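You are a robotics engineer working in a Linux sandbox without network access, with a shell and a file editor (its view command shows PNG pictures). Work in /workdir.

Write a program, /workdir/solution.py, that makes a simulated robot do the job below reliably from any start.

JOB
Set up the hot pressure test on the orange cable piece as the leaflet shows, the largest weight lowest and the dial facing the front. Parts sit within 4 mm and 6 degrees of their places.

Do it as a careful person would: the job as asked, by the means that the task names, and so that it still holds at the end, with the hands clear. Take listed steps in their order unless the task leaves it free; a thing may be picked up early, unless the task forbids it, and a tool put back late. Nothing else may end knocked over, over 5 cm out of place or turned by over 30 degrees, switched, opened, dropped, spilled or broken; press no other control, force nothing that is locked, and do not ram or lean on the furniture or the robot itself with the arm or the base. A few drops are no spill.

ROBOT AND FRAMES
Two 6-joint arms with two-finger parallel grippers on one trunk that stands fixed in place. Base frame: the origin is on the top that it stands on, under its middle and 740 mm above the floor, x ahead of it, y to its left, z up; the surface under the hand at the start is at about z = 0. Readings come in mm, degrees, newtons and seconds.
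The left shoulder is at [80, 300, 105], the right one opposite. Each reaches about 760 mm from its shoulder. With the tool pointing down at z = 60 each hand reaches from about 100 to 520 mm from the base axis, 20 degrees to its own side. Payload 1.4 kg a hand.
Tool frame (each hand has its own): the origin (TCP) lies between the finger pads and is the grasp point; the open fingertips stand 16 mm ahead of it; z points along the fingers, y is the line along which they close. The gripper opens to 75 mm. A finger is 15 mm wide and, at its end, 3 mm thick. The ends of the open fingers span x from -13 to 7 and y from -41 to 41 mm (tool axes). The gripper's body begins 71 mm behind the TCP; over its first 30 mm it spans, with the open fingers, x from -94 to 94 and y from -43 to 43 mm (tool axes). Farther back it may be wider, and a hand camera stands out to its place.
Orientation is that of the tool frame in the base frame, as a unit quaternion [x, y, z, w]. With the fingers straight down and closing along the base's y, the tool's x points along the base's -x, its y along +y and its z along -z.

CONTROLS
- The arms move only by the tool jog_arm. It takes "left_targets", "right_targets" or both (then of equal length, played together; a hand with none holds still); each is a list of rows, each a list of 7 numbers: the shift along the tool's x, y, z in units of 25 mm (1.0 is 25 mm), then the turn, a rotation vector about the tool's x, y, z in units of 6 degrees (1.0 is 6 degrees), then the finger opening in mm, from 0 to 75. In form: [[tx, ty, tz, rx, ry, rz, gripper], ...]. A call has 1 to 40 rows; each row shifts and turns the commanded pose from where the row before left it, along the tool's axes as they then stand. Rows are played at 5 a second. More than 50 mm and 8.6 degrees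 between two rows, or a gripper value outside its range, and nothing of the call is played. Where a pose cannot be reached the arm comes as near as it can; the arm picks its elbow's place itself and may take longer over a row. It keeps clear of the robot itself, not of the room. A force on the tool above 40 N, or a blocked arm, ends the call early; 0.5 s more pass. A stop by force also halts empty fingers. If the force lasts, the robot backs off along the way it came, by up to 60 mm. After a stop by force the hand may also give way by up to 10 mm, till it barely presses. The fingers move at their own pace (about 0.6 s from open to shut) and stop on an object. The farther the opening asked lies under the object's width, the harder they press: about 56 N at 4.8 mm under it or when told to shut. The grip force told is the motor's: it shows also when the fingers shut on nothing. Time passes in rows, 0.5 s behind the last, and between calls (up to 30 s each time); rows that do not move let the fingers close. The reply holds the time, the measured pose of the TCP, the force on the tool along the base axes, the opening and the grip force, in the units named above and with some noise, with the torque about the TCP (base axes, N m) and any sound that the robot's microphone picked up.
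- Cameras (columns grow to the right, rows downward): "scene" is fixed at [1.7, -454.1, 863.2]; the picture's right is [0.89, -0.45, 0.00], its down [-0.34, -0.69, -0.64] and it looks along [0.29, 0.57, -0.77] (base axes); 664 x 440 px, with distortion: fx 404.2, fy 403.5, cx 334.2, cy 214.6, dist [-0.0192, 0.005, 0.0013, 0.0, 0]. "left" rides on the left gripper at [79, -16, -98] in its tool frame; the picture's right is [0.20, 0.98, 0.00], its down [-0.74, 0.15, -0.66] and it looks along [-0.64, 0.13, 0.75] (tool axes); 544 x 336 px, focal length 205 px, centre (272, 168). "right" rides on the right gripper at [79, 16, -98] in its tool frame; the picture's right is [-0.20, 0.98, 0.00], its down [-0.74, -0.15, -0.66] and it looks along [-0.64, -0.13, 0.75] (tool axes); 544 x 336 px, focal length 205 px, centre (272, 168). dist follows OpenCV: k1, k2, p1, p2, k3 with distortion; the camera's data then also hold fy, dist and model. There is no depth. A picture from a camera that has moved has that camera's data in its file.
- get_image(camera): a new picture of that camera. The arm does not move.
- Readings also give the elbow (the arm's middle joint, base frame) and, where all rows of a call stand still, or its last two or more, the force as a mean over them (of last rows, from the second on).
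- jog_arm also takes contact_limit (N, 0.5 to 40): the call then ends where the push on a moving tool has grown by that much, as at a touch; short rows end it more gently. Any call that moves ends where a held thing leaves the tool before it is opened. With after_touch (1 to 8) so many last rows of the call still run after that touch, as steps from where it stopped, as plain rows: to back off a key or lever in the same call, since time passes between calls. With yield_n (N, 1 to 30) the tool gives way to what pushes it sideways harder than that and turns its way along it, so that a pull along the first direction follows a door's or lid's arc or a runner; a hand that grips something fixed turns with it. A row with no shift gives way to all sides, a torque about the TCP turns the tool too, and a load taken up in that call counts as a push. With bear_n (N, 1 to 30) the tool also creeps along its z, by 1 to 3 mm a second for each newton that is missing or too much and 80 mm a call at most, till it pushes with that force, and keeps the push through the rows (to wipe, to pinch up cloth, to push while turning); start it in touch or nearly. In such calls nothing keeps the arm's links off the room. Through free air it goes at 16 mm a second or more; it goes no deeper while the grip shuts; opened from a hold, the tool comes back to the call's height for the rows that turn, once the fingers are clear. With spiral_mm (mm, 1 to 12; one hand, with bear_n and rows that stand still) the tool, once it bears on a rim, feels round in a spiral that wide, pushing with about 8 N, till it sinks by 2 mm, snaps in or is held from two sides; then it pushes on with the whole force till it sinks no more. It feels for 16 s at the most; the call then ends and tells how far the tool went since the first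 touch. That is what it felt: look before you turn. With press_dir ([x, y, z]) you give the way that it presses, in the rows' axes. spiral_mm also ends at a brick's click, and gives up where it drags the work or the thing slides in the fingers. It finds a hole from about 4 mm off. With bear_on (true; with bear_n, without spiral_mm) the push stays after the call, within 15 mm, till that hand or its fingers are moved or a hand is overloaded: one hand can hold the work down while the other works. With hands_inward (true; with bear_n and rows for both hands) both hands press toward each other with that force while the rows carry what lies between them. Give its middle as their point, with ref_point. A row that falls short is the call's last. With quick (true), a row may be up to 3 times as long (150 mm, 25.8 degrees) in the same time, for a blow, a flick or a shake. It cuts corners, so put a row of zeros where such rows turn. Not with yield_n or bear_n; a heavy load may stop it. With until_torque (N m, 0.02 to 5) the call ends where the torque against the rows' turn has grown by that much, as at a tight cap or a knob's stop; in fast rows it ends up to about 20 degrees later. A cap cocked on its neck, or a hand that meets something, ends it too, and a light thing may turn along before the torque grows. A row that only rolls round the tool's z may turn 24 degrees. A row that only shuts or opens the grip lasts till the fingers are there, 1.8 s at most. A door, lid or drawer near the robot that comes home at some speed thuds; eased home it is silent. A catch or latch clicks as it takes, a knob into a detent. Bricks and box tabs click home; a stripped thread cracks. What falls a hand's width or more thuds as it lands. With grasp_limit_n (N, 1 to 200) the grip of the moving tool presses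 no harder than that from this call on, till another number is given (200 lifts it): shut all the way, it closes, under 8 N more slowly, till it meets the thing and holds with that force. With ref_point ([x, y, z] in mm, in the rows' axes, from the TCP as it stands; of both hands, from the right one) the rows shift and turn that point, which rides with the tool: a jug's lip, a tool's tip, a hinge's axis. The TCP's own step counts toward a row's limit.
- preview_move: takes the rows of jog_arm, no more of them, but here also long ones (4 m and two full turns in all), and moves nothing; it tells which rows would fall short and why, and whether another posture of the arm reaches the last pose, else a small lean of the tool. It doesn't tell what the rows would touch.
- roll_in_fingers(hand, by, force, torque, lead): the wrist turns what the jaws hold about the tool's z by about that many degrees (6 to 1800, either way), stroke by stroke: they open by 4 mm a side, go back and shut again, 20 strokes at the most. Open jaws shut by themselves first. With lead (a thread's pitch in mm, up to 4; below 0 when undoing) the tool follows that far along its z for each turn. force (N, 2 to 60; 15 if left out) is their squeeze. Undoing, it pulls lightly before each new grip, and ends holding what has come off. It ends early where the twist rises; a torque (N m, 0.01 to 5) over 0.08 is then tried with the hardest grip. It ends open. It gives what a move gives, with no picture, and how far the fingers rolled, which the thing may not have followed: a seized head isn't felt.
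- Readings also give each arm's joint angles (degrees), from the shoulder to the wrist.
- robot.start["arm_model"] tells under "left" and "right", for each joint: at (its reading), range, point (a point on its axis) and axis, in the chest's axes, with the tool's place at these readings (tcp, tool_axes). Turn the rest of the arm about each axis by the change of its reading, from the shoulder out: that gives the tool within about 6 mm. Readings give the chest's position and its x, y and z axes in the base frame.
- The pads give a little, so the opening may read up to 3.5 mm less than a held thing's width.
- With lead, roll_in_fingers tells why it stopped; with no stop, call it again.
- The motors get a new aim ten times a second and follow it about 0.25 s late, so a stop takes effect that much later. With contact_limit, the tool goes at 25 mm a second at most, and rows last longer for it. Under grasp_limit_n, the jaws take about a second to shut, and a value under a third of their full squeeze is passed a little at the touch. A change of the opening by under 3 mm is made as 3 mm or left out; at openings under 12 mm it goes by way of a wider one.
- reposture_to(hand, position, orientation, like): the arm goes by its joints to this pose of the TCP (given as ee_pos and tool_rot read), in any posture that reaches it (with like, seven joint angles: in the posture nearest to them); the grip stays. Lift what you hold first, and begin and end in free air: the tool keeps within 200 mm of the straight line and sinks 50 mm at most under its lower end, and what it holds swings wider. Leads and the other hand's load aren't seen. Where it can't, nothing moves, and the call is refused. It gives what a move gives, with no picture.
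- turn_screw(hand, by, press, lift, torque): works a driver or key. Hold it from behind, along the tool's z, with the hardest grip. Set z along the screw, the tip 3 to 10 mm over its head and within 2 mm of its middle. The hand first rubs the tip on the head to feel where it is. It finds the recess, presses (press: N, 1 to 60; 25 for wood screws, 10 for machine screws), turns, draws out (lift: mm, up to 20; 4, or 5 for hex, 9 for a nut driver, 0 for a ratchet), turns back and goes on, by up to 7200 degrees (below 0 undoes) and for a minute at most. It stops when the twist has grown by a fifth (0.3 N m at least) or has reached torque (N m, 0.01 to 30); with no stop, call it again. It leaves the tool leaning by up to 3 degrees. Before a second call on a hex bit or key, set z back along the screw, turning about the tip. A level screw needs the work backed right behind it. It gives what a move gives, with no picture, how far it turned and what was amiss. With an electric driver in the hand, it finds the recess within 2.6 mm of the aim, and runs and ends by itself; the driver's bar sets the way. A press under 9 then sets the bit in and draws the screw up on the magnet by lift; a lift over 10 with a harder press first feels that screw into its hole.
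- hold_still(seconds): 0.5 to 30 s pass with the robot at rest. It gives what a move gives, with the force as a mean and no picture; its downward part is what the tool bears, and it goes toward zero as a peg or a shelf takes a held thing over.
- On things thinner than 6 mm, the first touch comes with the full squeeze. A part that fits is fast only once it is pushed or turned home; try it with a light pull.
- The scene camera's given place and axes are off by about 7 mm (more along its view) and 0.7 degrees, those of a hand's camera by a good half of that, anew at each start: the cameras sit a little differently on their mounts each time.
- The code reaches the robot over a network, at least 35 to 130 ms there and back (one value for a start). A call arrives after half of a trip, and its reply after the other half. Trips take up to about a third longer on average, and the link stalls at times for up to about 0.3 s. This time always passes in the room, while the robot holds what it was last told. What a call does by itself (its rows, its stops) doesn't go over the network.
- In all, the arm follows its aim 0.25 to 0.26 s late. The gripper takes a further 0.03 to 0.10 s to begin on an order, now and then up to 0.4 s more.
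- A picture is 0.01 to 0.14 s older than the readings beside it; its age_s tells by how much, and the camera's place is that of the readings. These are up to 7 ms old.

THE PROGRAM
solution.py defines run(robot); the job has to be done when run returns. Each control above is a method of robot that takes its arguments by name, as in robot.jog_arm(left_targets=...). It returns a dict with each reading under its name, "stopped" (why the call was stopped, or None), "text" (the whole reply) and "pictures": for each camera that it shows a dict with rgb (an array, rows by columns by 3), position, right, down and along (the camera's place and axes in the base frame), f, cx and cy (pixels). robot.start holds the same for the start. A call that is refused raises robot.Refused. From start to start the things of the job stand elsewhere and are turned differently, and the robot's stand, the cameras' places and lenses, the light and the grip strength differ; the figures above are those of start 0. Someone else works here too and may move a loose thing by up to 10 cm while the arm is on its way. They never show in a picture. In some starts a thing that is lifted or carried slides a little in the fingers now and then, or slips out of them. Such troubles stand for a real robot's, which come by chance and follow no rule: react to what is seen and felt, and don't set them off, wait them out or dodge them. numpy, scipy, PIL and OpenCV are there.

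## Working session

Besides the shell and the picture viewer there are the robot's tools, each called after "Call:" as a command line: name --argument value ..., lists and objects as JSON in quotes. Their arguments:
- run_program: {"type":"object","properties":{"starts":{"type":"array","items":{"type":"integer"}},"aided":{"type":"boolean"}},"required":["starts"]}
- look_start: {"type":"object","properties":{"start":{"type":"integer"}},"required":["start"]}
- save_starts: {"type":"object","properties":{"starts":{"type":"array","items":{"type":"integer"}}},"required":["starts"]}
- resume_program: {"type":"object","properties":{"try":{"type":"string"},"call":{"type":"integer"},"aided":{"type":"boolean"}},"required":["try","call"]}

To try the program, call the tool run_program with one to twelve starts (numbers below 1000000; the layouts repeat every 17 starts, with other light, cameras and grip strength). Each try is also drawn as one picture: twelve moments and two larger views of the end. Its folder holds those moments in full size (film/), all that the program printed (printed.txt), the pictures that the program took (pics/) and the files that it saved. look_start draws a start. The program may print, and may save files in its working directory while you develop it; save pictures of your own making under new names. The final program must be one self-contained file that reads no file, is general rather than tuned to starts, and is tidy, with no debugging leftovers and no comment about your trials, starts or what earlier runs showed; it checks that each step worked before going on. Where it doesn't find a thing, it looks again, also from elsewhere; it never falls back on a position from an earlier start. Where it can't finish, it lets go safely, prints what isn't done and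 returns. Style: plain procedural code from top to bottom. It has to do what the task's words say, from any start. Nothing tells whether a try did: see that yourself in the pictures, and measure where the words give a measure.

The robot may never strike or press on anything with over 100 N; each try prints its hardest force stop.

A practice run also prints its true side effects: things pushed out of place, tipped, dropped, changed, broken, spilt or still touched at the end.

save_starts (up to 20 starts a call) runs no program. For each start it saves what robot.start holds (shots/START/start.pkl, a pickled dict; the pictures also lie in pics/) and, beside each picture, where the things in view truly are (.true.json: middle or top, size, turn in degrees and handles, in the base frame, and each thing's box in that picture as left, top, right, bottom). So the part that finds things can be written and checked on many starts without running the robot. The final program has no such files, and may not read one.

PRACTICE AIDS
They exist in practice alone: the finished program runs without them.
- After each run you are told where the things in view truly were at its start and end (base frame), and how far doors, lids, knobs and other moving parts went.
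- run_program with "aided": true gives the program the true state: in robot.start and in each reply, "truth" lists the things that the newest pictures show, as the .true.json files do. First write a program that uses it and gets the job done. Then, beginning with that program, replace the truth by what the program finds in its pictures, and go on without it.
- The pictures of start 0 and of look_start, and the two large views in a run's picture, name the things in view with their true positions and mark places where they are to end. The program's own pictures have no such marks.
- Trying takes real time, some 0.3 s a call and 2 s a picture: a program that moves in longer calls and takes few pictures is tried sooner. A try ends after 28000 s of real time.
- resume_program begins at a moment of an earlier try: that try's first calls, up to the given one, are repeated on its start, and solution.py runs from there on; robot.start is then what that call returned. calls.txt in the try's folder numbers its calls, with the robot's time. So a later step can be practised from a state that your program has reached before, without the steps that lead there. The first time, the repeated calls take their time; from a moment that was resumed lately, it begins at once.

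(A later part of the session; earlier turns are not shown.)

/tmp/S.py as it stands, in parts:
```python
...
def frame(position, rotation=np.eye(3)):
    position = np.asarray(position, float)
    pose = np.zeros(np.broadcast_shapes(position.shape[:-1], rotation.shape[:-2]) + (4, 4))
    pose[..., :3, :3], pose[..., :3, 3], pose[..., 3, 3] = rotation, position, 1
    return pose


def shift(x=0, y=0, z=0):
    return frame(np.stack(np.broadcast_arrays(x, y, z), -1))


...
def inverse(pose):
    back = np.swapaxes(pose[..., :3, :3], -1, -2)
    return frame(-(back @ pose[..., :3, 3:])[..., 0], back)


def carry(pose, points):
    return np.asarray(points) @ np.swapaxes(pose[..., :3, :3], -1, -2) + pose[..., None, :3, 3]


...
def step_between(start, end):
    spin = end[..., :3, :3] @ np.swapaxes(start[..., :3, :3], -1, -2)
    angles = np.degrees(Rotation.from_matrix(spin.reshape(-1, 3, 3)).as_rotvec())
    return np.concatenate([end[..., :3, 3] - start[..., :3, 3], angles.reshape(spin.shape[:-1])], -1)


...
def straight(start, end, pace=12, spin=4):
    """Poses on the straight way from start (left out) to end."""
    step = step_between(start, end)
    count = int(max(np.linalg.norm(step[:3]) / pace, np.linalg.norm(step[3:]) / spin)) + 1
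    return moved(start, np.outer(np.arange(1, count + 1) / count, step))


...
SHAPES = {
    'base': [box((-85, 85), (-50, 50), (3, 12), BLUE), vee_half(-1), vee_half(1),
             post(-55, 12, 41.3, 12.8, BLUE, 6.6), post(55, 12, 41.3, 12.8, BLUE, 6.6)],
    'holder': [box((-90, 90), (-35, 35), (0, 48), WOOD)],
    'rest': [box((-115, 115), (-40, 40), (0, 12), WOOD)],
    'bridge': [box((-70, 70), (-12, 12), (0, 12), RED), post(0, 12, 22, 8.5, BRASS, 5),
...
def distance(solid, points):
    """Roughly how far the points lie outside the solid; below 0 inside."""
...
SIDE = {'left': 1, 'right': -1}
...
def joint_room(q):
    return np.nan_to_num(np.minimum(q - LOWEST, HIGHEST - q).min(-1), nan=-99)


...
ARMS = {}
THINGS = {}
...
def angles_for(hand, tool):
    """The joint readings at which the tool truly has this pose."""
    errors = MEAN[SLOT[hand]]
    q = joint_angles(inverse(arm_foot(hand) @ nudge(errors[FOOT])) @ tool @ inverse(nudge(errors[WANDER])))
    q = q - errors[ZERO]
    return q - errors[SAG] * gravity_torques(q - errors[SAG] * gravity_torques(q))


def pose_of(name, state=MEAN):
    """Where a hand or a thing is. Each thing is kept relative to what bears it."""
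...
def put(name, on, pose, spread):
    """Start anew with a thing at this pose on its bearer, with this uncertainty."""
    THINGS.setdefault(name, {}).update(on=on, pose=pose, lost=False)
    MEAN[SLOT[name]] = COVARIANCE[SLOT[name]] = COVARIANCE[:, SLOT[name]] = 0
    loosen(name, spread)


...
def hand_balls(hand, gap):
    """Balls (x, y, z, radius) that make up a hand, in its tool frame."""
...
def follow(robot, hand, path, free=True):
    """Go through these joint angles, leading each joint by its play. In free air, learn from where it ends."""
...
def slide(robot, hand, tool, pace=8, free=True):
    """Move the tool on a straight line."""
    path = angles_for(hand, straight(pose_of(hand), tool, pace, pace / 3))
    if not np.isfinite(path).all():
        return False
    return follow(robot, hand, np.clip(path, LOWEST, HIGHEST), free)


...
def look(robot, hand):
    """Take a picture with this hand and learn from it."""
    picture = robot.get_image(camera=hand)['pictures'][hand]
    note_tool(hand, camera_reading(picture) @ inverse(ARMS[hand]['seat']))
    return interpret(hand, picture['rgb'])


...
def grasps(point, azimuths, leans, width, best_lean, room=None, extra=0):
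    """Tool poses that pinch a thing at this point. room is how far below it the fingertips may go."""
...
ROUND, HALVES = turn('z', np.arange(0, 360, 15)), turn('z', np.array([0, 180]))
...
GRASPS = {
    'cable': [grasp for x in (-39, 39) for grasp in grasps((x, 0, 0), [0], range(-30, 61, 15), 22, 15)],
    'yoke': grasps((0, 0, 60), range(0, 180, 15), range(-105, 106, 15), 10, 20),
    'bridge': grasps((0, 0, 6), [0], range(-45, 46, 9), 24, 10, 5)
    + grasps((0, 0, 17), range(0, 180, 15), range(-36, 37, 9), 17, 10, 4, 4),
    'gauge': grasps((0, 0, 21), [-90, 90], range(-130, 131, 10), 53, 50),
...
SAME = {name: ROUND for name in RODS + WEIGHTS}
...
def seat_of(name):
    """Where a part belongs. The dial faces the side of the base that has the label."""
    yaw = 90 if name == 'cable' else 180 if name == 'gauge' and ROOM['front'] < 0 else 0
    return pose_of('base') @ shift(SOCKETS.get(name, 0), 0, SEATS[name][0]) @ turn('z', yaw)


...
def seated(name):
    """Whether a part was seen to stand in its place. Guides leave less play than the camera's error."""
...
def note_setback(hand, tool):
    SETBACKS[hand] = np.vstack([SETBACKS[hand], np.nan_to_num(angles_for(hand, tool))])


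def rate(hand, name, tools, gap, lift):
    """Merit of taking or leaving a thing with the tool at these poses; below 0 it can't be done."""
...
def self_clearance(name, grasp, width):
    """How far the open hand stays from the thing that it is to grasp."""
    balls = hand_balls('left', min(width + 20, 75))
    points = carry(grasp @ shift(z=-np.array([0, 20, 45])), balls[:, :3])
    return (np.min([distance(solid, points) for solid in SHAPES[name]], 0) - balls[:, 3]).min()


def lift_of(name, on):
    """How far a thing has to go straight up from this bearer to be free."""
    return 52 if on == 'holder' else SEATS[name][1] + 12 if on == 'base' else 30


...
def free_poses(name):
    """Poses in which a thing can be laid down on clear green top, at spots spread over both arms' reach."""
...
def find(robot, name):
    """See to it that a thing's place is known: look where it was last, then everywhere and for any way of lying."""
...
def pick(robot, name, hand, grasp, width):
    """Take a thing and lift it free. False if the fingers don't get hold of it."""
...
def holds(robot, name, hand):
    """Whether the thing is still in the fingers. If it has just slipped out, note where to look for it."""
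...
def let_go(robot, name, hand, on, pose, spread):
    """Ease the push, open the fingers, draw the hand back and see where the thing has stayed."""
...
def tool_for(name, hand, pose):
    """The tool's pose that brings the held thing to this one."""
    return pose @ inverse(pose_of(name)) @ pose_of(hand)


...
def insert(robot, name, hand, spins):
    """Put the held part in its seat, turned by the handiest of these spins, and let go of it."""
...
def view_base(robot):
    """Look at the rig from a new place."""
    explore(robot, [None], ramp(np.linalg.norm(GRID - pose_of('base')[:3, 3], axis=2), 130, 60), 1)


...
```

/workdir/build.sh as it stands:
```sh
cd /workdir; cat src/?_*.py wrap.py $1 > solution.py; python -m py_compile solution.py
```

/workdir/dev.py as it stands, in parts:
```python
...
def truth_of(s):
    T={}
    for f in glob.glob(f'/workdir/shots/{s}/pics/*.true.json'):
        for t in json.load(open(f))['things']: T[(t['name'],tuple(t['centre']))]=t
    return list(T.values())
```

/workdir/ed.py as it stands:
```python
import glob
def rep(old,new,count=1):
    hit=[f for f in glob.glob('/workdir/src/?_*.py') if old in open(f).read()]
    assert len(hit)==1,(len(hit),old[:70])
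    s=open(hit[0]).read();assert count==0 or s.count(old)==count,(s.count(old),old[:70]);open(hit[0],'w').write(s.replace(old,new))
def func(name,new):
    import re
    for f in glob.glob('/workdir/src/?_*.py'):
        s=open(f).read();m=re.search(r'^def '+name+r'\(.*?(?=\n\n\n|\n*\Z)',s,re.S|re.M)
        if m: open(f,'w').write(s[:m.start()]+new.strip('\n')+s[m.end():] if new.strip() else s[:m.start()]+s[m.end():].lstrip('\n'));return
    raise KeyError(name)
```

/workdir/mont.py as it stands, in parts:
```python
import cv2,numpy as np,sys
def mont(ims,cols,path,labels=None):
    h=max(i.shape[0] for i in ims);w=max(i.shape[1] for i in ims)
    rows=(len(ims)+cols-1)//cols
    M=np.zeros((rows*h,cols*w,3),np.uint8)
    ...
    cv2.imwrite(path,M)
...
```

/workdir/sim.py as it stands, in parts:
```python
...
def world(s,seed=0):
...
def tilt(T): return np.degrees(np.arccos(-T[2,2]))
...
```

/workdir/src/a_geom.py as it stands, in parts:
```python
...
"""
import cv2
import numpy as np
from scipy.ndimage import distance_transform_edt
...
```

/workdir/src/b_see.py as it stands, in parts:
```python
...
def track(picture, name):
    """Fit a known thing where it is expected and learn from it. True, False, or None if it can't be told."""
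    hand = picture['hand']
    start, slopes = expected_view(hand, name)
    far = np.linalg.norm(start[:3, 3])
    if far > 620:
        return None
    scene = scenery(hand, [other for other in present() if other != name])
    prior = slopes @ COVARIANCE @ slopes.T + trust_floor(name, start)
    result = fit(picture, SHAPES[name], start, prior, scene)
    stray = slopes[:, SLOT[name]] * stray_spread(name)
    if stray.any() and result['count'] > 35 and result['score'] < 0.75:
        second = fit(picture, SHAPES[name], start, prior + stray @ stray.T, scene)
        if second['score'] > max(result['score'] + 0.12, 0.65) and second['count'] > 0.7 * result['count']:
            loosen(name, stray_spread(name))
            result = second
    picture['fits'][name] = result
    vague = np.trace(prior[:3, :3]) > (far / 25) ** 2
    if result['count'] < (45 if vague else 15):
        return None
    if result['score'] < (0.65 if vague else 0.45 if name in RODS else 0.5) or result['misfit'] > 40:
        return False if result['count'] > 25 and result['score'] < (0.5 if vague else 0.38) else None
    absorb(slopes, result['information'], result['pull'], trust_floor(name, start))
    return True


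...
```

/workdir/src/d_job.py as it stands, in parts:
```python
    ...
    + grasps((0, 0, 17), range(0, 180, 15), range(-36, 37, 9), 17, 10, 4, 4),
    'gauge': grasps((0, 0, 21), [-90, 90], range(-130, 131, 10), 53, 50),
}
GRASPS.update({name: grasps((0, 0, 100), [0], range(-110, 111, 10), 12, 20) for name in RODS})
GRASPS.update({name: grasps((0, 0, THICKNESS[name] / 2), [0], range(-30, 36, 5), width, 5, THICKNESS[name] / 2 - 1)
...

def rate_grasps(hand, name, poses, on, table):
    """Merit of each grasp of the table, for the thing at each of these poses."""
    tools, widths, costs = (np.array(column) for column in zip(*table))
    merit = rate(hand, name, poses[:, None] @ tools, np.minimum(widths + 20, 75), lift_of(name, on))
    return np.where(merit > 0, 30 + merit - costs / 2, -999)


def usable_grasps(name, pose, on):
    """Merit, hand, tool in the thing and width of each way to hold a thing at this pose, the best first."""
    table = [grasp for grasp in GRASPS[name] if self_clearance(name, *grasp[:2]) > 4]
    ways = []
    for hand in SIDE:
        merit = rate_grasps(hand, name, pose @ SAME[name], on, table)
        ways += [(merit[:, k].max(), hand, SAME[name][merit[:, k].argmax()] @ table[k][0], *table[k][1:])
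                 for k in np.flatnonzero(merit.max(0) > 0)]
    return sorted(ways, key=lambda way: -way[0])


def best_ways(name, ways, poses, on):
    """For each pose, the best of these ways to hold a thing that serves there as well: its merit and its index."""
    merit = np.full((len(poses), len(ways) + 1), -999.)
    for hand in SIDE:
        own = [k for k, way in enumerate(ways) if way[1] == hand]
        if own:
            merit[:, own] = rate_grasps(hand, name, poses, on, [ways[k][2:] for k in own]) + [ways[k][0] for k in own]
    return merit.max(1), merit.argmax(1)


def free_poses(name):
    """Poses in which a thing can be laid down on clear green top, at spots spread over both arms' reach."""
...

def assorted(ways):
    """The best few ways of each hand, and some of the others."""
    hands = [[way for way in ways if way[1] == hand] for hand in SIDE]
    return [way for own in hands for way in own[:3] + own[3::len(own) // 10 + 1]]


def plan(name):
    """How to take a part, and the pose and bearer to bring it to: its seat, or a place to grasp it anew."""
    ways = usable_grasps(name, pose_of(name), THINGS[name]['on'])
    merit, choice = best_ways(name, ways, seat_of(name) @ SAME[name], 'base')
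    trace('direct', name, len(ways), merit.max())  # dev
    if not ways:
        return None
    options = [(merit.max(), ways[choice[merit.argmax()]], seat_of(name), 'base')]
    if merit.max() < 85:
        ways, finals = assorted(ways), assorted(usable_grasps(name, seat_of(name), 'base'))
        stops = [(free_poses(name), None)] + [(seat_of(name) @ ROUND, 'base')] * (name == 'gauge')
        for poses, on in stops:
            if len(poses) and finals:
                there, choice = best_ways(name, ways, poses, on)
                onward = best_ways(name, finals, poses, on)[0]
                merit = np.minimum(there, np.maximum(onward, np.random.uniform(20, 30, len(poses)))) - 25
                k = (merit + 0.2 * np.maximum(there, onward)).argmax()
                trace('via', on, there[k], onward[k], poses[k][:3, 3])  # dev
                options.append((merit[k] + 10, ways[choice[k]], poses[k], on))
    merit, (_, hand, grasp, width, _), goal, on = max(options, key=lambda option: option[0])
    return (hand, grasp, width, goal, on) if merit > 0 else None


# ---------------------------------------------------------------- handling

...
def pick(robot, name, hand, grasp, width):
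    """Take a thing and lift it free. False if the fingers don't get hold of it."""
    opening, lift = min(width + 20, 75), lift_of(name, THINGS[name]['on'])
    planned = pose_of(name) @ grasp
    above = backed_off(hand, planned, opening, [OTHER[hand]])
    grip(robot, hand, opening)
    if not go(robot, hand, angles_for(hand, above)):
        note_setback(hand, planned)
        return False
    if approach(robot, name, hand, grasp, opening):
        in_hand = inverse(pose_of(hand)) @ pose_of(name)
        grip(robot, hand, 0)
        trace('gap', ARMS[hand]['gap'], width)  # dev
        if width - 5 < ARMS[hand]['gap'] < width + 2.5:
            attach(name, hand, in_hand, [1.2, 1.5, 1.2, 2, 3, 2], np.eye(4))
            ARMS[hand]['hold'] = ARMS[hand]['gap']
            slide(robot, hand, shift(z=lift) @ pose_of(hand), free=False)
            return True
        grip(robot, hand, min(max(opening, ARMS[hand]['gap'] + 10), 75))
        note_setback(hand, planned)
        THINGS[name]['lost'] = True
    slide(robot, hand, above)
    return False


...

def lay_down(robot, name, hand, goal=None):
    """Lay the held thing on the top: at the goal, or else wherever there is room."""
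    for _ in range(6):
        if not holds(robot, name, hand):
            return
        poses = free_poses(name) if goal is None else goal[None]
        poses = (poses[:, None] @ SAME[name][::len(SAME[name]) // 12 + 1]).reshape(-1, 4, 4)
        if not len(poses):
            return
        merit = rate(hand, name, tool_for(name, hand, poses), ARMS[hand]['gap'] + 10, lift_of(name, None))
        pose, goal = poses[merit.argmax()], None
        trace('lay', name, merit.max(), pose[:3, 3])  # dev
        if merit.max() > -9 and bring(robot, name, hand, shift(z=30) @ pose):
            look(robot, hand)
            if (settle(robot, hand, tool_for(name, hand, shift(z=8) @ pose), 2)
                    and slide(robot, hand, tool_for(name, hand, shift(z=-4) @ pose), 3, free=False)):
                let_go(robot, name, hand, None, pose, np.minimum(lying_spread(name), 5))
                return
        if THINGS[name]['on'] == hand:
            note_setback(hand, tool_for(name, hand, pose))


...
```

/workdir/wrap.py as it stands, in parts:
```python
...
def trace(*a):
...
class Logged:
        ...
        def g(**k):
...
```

```bash
cd /workdir; cat > q.py <<'E'
from sim import *
S=world(4);n='bridge';print(S.pose_of(n));
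for t in truth_of(4): print(t['name'],t['centre'],t['yaw'])
table=S.GRASPS[n]
for h in S.SIDE:
    tools=(S.pose_of(n)@S.SAME[n])[:,None]@np.array([g[0] for g in table])
    q=S.angles_for(h,tools);r=S.joint_room(q);print(h,(r>1).sum())
    m=S.rate(h,n,tools,44,30)
    for i,k in np.argwhere(r>0)[:40]: print(i,k,table[k][1],'tilt %.0f'%tilt(tools[i,k]),q[i,k].round(),m[i,k].round(1),S.self_clearance(n,*table[k][:2]).round(1))
S=world(5);n='gauge';print(S.pose_of(n))
for m in list(S.SEATS)[:-1]:S.put(m,'base',S.inverse(S.pose_of('base'))@S.seat_of(m),np.zeros(6))
table=S.GRASPS[n]
for h in S.SIDE:
    tools=(S.seat_of(n)@S.SAME[n])[:,None]@np.array([g[0] for g in table])
    q=S.angles_for(h,tools);r=S.joint_room(q);print(h,(r>1).sum())
    m=S.rate(h,n,tools,73,52)
    for i,k in np.argwhere(r>-6)[::2]: print(i,k,table[k][1],'tilt %.0f'%tilt(tools[i,k]),tools[i,k][:3,2],q[i,k].round(),m[i,k].round(1),S.self_clearance(n,*table[k][:2]).round(1))
E
python q.py
```

```text
[[  0.29   0.96   0.   621.  ]
 [ -0.96   0.29   0.   105.  ]
 [  0.     0.     1.     0.  ]
 [  0.     0.     0.     1.  ]]
guide rod [695.0, -137.0, 83.0] -166.0
guide rod [647.0, -149.0, 83.0] -166.0
cable test piece [133.0, -101.0, 31.0] -103.0
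load yoke [77.0, 81.0, 37.0] 171.0
large ring weight [247.0, 19.0, 6.0] -155.0
medium ring weight [342.0, 58.0, 5.0] 139.0
small ring weight [146.0, 135.0, 4.0] -174.0
gauge bridge [621.0, 105.0, 11.0] -73.0
dent gauge [418.0, -156.0, 10.0] -59.0
leaflet [366.0, -373.0, 133.0] -176.0
plywood yoke rest [219.0, -121.0, 17.0] 167.0
pressure rig base [480.0, 0.0, 22.0] 180.0
drilled plywood holder [637.0, -151.0, 24.0] -166.0
left 7
0 10 24 tilt 45 [-11.  66.  33.  55. -39.  53.] -99.0 10.0
0 28 17 tilt 36 [-15.  65.  30.  57. -24.  37.] -99.0 5.0
0 37 17 tilt 36 [-16.  56.  47.  44. -15.  22.] 23.2 3.3
0 46 17 tilt 36 [-18.  53.  53.  38.  -6.   8.] 24.5 1.0
0 55 17 tilt 36 [-20.  53.  54.  38.   4.  -6.] 24.7 1.0
0 64 17 tilt 36 [-22.  56.  49.  42.  14. -20.] 23.6 1.0
0 73 17 tilt 36 [-23.  62.  35.  54.  22. -35.] -99.0 1.0
right 0
[[   0.9     0.      0.44  345.  ]
 [  -0.44    0.      0.9  -205.  ]
 [   0.     -1.      0.      9.95]
 [   0.      0.      0.      1.  ]]
left 0
right 17
0 40 53 tilt 30 [ 0.5   0.   -0.87] [  77.  -42.  122.   93.  -29. -105.] -99.0 10.0
0 164 53 tilt 10 [ 0.17 -0.   -0.98] [ 27. -20. 101.  90.  -5.  27.] -99.0 10.0
0 166 53 tilt 10 [ 0.17 -0.   -0.98] [ 28. -19.  99.  92.  -5.  27.] -99.0 10.0
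0 168 53 tilt 20 [ 0.34  0.   -0.94] [ 33. -27. 106.  85. -11.  31.] -99.0 10.0
0 170 53 tilt 20 [ 0.34  0.   -0.94] [ 33. -27. 103.  87. -11.  32.] -99.0 10.0
0 172 53 tilt 30 [ 0.5   0.   -0.87] [ 40. -34. 111.  80. -19.  36.] -99.0 10.0
0 174 53 tilt 30 [ 0.5   0.   -0.87] [ 41. -34. 108.  82. -19.  37.] -99.0 10.0
0 176 53 tilt 40 [ 0.64  0.   -0.77] [ 50. -41. 116.  77. -30.  43.] -99.0 10.0
0 178 53 tilt 40 [ 0.64  0.   -0.77] [ 53. -40. 113.  80. -31.  45.] -99.0 10.0
0 180 53 tilt 50 [ 0.77  0.   -0.64] [ 63. -45. 120.  76. -43.  52.] -99.0 10.0
0 182 53 tilt 50 [ 0.77  0.   -0.64] [ 67. -44. 118.  81. -45.  57.] -99.0 10.0
0 184 53 tilt 60 [ 0.87  0.   -0.5 ] [ 77. -46. 124.  81. -58.  66.] -99.0 10.0
0 186 53 tilt 60 [ 0.87  0.   -0.5 ] [ 83. -44. 122.  89. -59.  76.] -99.0 10.0
```

```bash
cd /workdir; python - <<'E'
from dev import *
ims=[cv2.resize(cv2.imread(glob.glob(f'shots/{s}/pics/*scene.png')[0]),None,fx=1.1,fy=1.1) for s in (4,5,3,10)]
mont(ims,2,'v/a.png',['4','5','3','10'])
E
```

```text
(no output)
```

View /workdir/v/a.png

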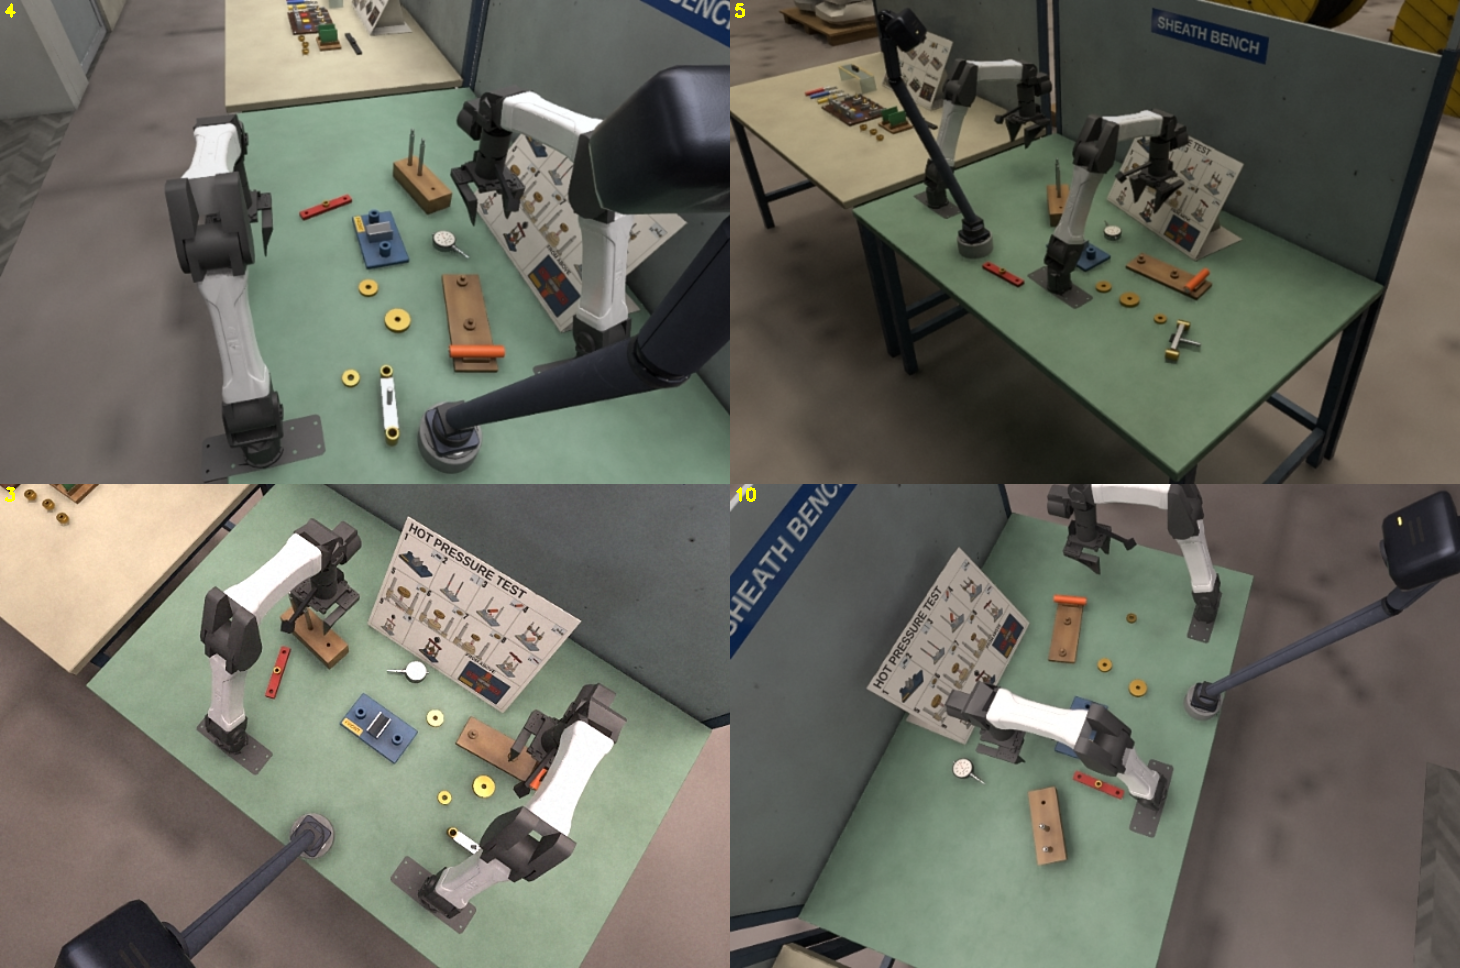

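```bash
cd /workdir; cat > e.py <<'E'
from ed import *
rep("""    'gauge': grasps((0, 0, 21), [-90, 90], range(-130, 131, 10), 53, 50),
""","""    'gauge': grasps((0, 0, 21), [-90, 90], range(-130, 131, 10), 53, 50)
    + grasps((0, 0, 21), [0, 180], range(0, 101, 10), 20, 50),
""")
func('self_clearance','''
@cache
def grasp_table(name):
    """The grasps in which the open hand stays clear of the thing itself. A narrow miss costs extra."""
    table = []
    for grasp, width, cost in GRASPS[name]:
        balls = hand_balls('left', min(width + 20, 75))
        points = carry(grasp @ shift(z=-np.array([0, 20, 45])), balls[:, :3])
        room = (np.min([distance(solid, points) for solid in SHAPES[name]], 0) - balls[:, 3]).min()
        if room > (0.5 if name == 'bridge' else 4):
            table.append((grasp, width, cost + 3 * max(4 - room, 0)))
    return table
''')
rep('''import cv2
''','''from functools import cache

import cv2
''')
func('rate_grasps','''
def rate_grasps(hand, name, poses, on, tools, widths, costs):
    """Merit of each of these grasps, for the thing at each of these poses."""
    merit = rate(hand, name, poses[:, None] @ np.array(tools), np.minimum(np.add(widths, 20), 75), lift_of(name, on))
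    return np.where(merit > 0, 30 + merit - np.array(costs) / 2, -999)
''')
func('usable_grasps','''
def ways_to_hold(name, pose, on, handicap=0):
    """The ways to hold a thing at this pose, each with its merit, hand, tool pose in the thing and width."""
    tools, widths, costs = zip(*grasp_table(name))
    ways = []
    for hand in SIDE:
        merit = rate_grasps(hand, name, pose @ SAME[name], on, tools, widths, costs)
        ways += [dict(merit=merit[:, k].max() - handicap, hand=hand, grasp=SAME[name][merit[:, k].argmax()] @ tools[k],
                      width=widths[k], cost=costs[k], pose=pose) for k in np.flatnonzero(merit.max(0) > 0)]
    return ways
''')
func('best_ways','''
def best_ways(name, ways, poses, on):
    """For each pose, the best of these ways to hold a thing that serves there as well: its merit and its index."""
    merit = np.full((len(poses), len(ways) + 1), -999.)
    for hand in SIDE:
        own = [k for k, way in enumerate(ways) if way['hand'] == hand]
        if own:
            there, *grasps = ([ways[k][key] for k in own] for key in ('merit', 'grasp', 'width', 'cost'))
            merit[:, own] = there + rate_grasps(hand, name, poses, on, *grasps)
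    return merit.max(1), merit.argmax(1)
''')
func('assorted','''
def assorted(ways):
    """The best few ways of each hand, and some of the others."""
    hands = [sorted((way for way in ways if way['hand'] == hand), key=lambda way: -way['merit']) for hand in SIDE]
    return [way for own in hands for way in own[:3] + own[3::len(own) // 12 + 1]]


def ways_to_finish(name):
    """The ways to hold a part in its seat. The gauge may also go in askew, where it can be turned from there."""
    ways = ways_to_hold(name, seat_of(name), 'base')
    if name == 'gauge':
        askew = seat_of(name) @ ROUND[2:-1]
        for pose, merit in zip(askew, best_ways(name, assorted(ways), askew, 'base')[0]):
            if merit > 0:
                ways += ways_to_hold(name, pose, 'base', 18 + max(105 - merit, 0))
    return ways
''')
func('plan','''
def plan(name):
    """A hand, grasp and width to take a part with, and the pose and bearer to bring it to.

    That is its seat if one grasp serves well at both ends, and else a place on the top to grasp it anew."""
    pose, on, finals = pose_of(name), THINGS[name]['on'], ways_to_finish(name)
    merit, choice = best_ways(name, finals, pose @ SAME[name], on)
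    best, step = merit.max(), None
    trace('direct', name, len(finals), best)  # dev
    if best > 0:
        way = finals[choice[merit.argmax()]]
        step = way['hand'], SAME[name][merit.argmax()] @ way['grasp'], way['width'], way['pose'], 'base'
    if best < 80 and finals and len(poses := free_poses(name)):
        ways = assorted(ways_to_hold(name, pose, on))
        there, choice = best_ways(name, ways, poses, None)
        onward = best_ways(name, assorted(finals), poses, None)[0]
        merit = np.minimum(there, np.maximum(onward, np.random.uniform(20, 30, len(poses))))
        k = (merit + 0.2 * np.maximum(there, onward)).argmax()
        trace('via', there[k], onward[k], poses[k][:3, 3])  # dev
        if merit[k] > max(best, 0) + 15:
            way = ways[choice[k]]
            step = way['hand'], way['grasp'], way['width'], poses[k], None
    return step
''')
rep('''    """Take a thing and lift it free. False if the fingers don't get hold of it."""
    opening, lift = min(width + 20, 75), lift_of(name, THINGS[name]['on'])
    planned = pose_of(name) @ grasp
''','''    """Grasp a thing. False if the fingers don't get hold of it."""
    planned, opening = pose_of(name) @ grasp, min(width + 20, 75)
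''')
rep('''            slide(robot, hand, shift(z=lift) @ pose_of(hand), free=False)
            return True''','''            return True''')
rep('''def lay_down(''','''def turn_gauge(robot, hand, goal):
    """Turn the held gauge about its stem in the bush, until its dial faces as at the goal, and let go of it."""
    foot = pose_of('gauge')[:3, 3]
    for _ in range(3):
        arc = straight(frame(foot, pose_of('gauge')[:3, :3]), frame(foot, goal[:3, :3]), spin=2)
        path = angles_for(hand, tool_for('gauge', hand, arc))
        if joint_room(path).min() < 0 or not follow(robot, hand, path, free=False):
            note_setback(hand, pose_of(hand))
            break
        look(robot, hand)
        trace('turned', step_between(goal, pose_of('gauge')))  # dev
        if abs(step_between(goal, pose_of('gauge'))[5]) < 1.5:
            break
    let_go(robot, 'gauge', hand, 'base', pose_of('gauge'), [1, 1, 1, 1, 1, 3])


def lay_down(''')
func('mount','''
def move_part(robot, name, hand, grasp, width, goal, on):
    """Carry out one step of a plan."""
    lift, spins = lift_of(name, THINGS[name]['on']), inverse(seat_of(name)) @ goal @ SAME[name]
    in_bush = name == 'gauge' and on == 'base' and np.linalg.norm(step_between(goal, pose_of(name))[:3]) < 6
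    if not pick(robot, name, hand, grasp, width):
        return
    if in_bush:
        turn_gauge(robot, hand, goal)
        return
    slide(robot, hand, shift(z=lift) @ pose_of(hand), free=False)
    if holds(robot, name, hand):
        look(robot, hand)
    if on == 'base':
        insert(robot, name, hand, spins)
    lay_down(robot, name, hand, None if on else goal)


def mount(robot, name):
    """Get one part into its place, grasping it anew as often as that takes."""
    for _ in range(12):
        if not (find(robot, 'base') and find(robot, name)) or THINGS[name]['on'] in ARMS:
            return False
        if seated(name):
            return True
        step = plan(name)
        if step is None:
            view_base(robot)
        else:
            trace('plan', name, step[0], step[2], step[4], 'lean', np.degrees(np.arccos(-(pose_of(name) @ step[1])[2, 2])))  # dev
            move_part(robot, name, *step)
    return seated(name)
''')
E
python e.py
export OMP_NUM_THREADS=1; python sim.py 0,1,2,3,4,5,6,7,8 > /tmp/o1 2>&1 & python sim.py 9,10,11,12,13,14,15,16 > /tmp/o2 2>&1; wait; cat /tmp/o1 /tmp/o2; python -V
```

```text
0 out:l112/10 inn:l114/20 cab:r100/45 yok:l109/30 lar:l104/15 med:l101/10 sma:r98/20 bri:l93/36B gau:l98/90 7s
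1 out:l112/30 inn:l114/20 cab:r100/45 yok:l110/30 lar:l103/20 med:l101/10 sma:r100/25 bri:r107/36B gau:l103/70 8s
2 out:l112/30 inn:l114/20 cab:r99/0 yok:l108/30 lar:r102/20 med:l101/10 sma:l101/15 bri:r107/36B gau:r>top0/30,l102/70 10s
3 out:l111/10 inn:l114/20 cab:r100/45 yok:r103/30 lar:r103/20 med:r101/20 sma:r101/15 bri:l107/27B gau:l>seat68/50,r111/50 9s
4 out:r92/60 inn:r111/50 cab:r98/15 yok:r89/45 lar:l83/30 med:l92/30 sma:r98/35 bri:l>top0/36B,r103/36B gau:r>top45/40,l103/80 8s
5 out:l110/50 inn:l114/30 cab:r100/0 yok:r>top0/25,r108/45 lar:r102/20 med:r91/0 sma:r99/15 bri:r91/27B gau:l>seat81/60,l109/80 7s
6 out:l112/10 inn:l114/20 cab:r99/45 yok:r108/60 lar:l102/20 med:l101/10 sma:r100/25 bri:l107/27B gau:l>top0/20,l102/80 10s
7 out:l111/10 inn:l114/20 cab:r100/45 yok:r108/45 lar:l103/20 med:l101/10 sma:r100/25 bri:l107/27B gau:l>top59/20,l103/70 9s
no large weight
8 out:l112/10 inn:l114/20 cab:r100/45 yok:l107/30 med:l106/15 sma:r100/20 bri:l105/18B gau:l103/70 7s
9 out:l111/40 inn:l114/20 cab:r100/45 yok:r108/30 lar:r97/10 med:l101/15 sma:r101/15 bri:r108/27B gau:r96/90 7s
10 out:l112/10 inn:l114/20 cab:l94/52 yok:l110/30 lar:l103/15 med:l101/10 sma:l99/30 bri:l98/18B gau:l>top0/30,l103/70 8s
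11 out:l112/30 inn:l114/20 cab:r99/0 yok:r108/30 lar:r100/15 med:r101/15 sma:r101/15 bri:r98/36B gau:r>seat75/100,l112/50 10s
12 out:l112/30 inn:l114/20 cab:r100/45 yok:l108/30 lar:l103/20 med:l101/10 sma:r100/25 bri:l107/27B gau:l103/60 7s
13 out:l113/40 inn:l114/20 cab:r100/45 yok:r109/30 lar:r103/15 med:r101/10 sma:r101/15 bri:r106/27B gau:l>seat79/100,l111/70 10s
14 out:l111/40 inn:l114/20 cab:r100/45 yok:r93/60 lar:l103/20 med:l101/10 sma:l100/20 bri:r106/36B gau:l102/80 7s
15 out:l112/10 inn:l114/20 cab:l97/47 yok:l107/30 lar:l103/15 med:l101/10 sma:l99/25 bri:l105/27B gau:l103/80 7s
no large weight
16 out:l112/30 inn:l114/20 cab:r98/0 yok:r107/30 med:r106/15 sma:r101/15 bri:r107/27B gau:l>top0/0,l103/60 9s
Python 3.13.15
```

```bash
cd /workdir; bash build.sh; df -h . | tail -1
```

```text
/dev/vda        252G  2.1G   80G   3% /
```

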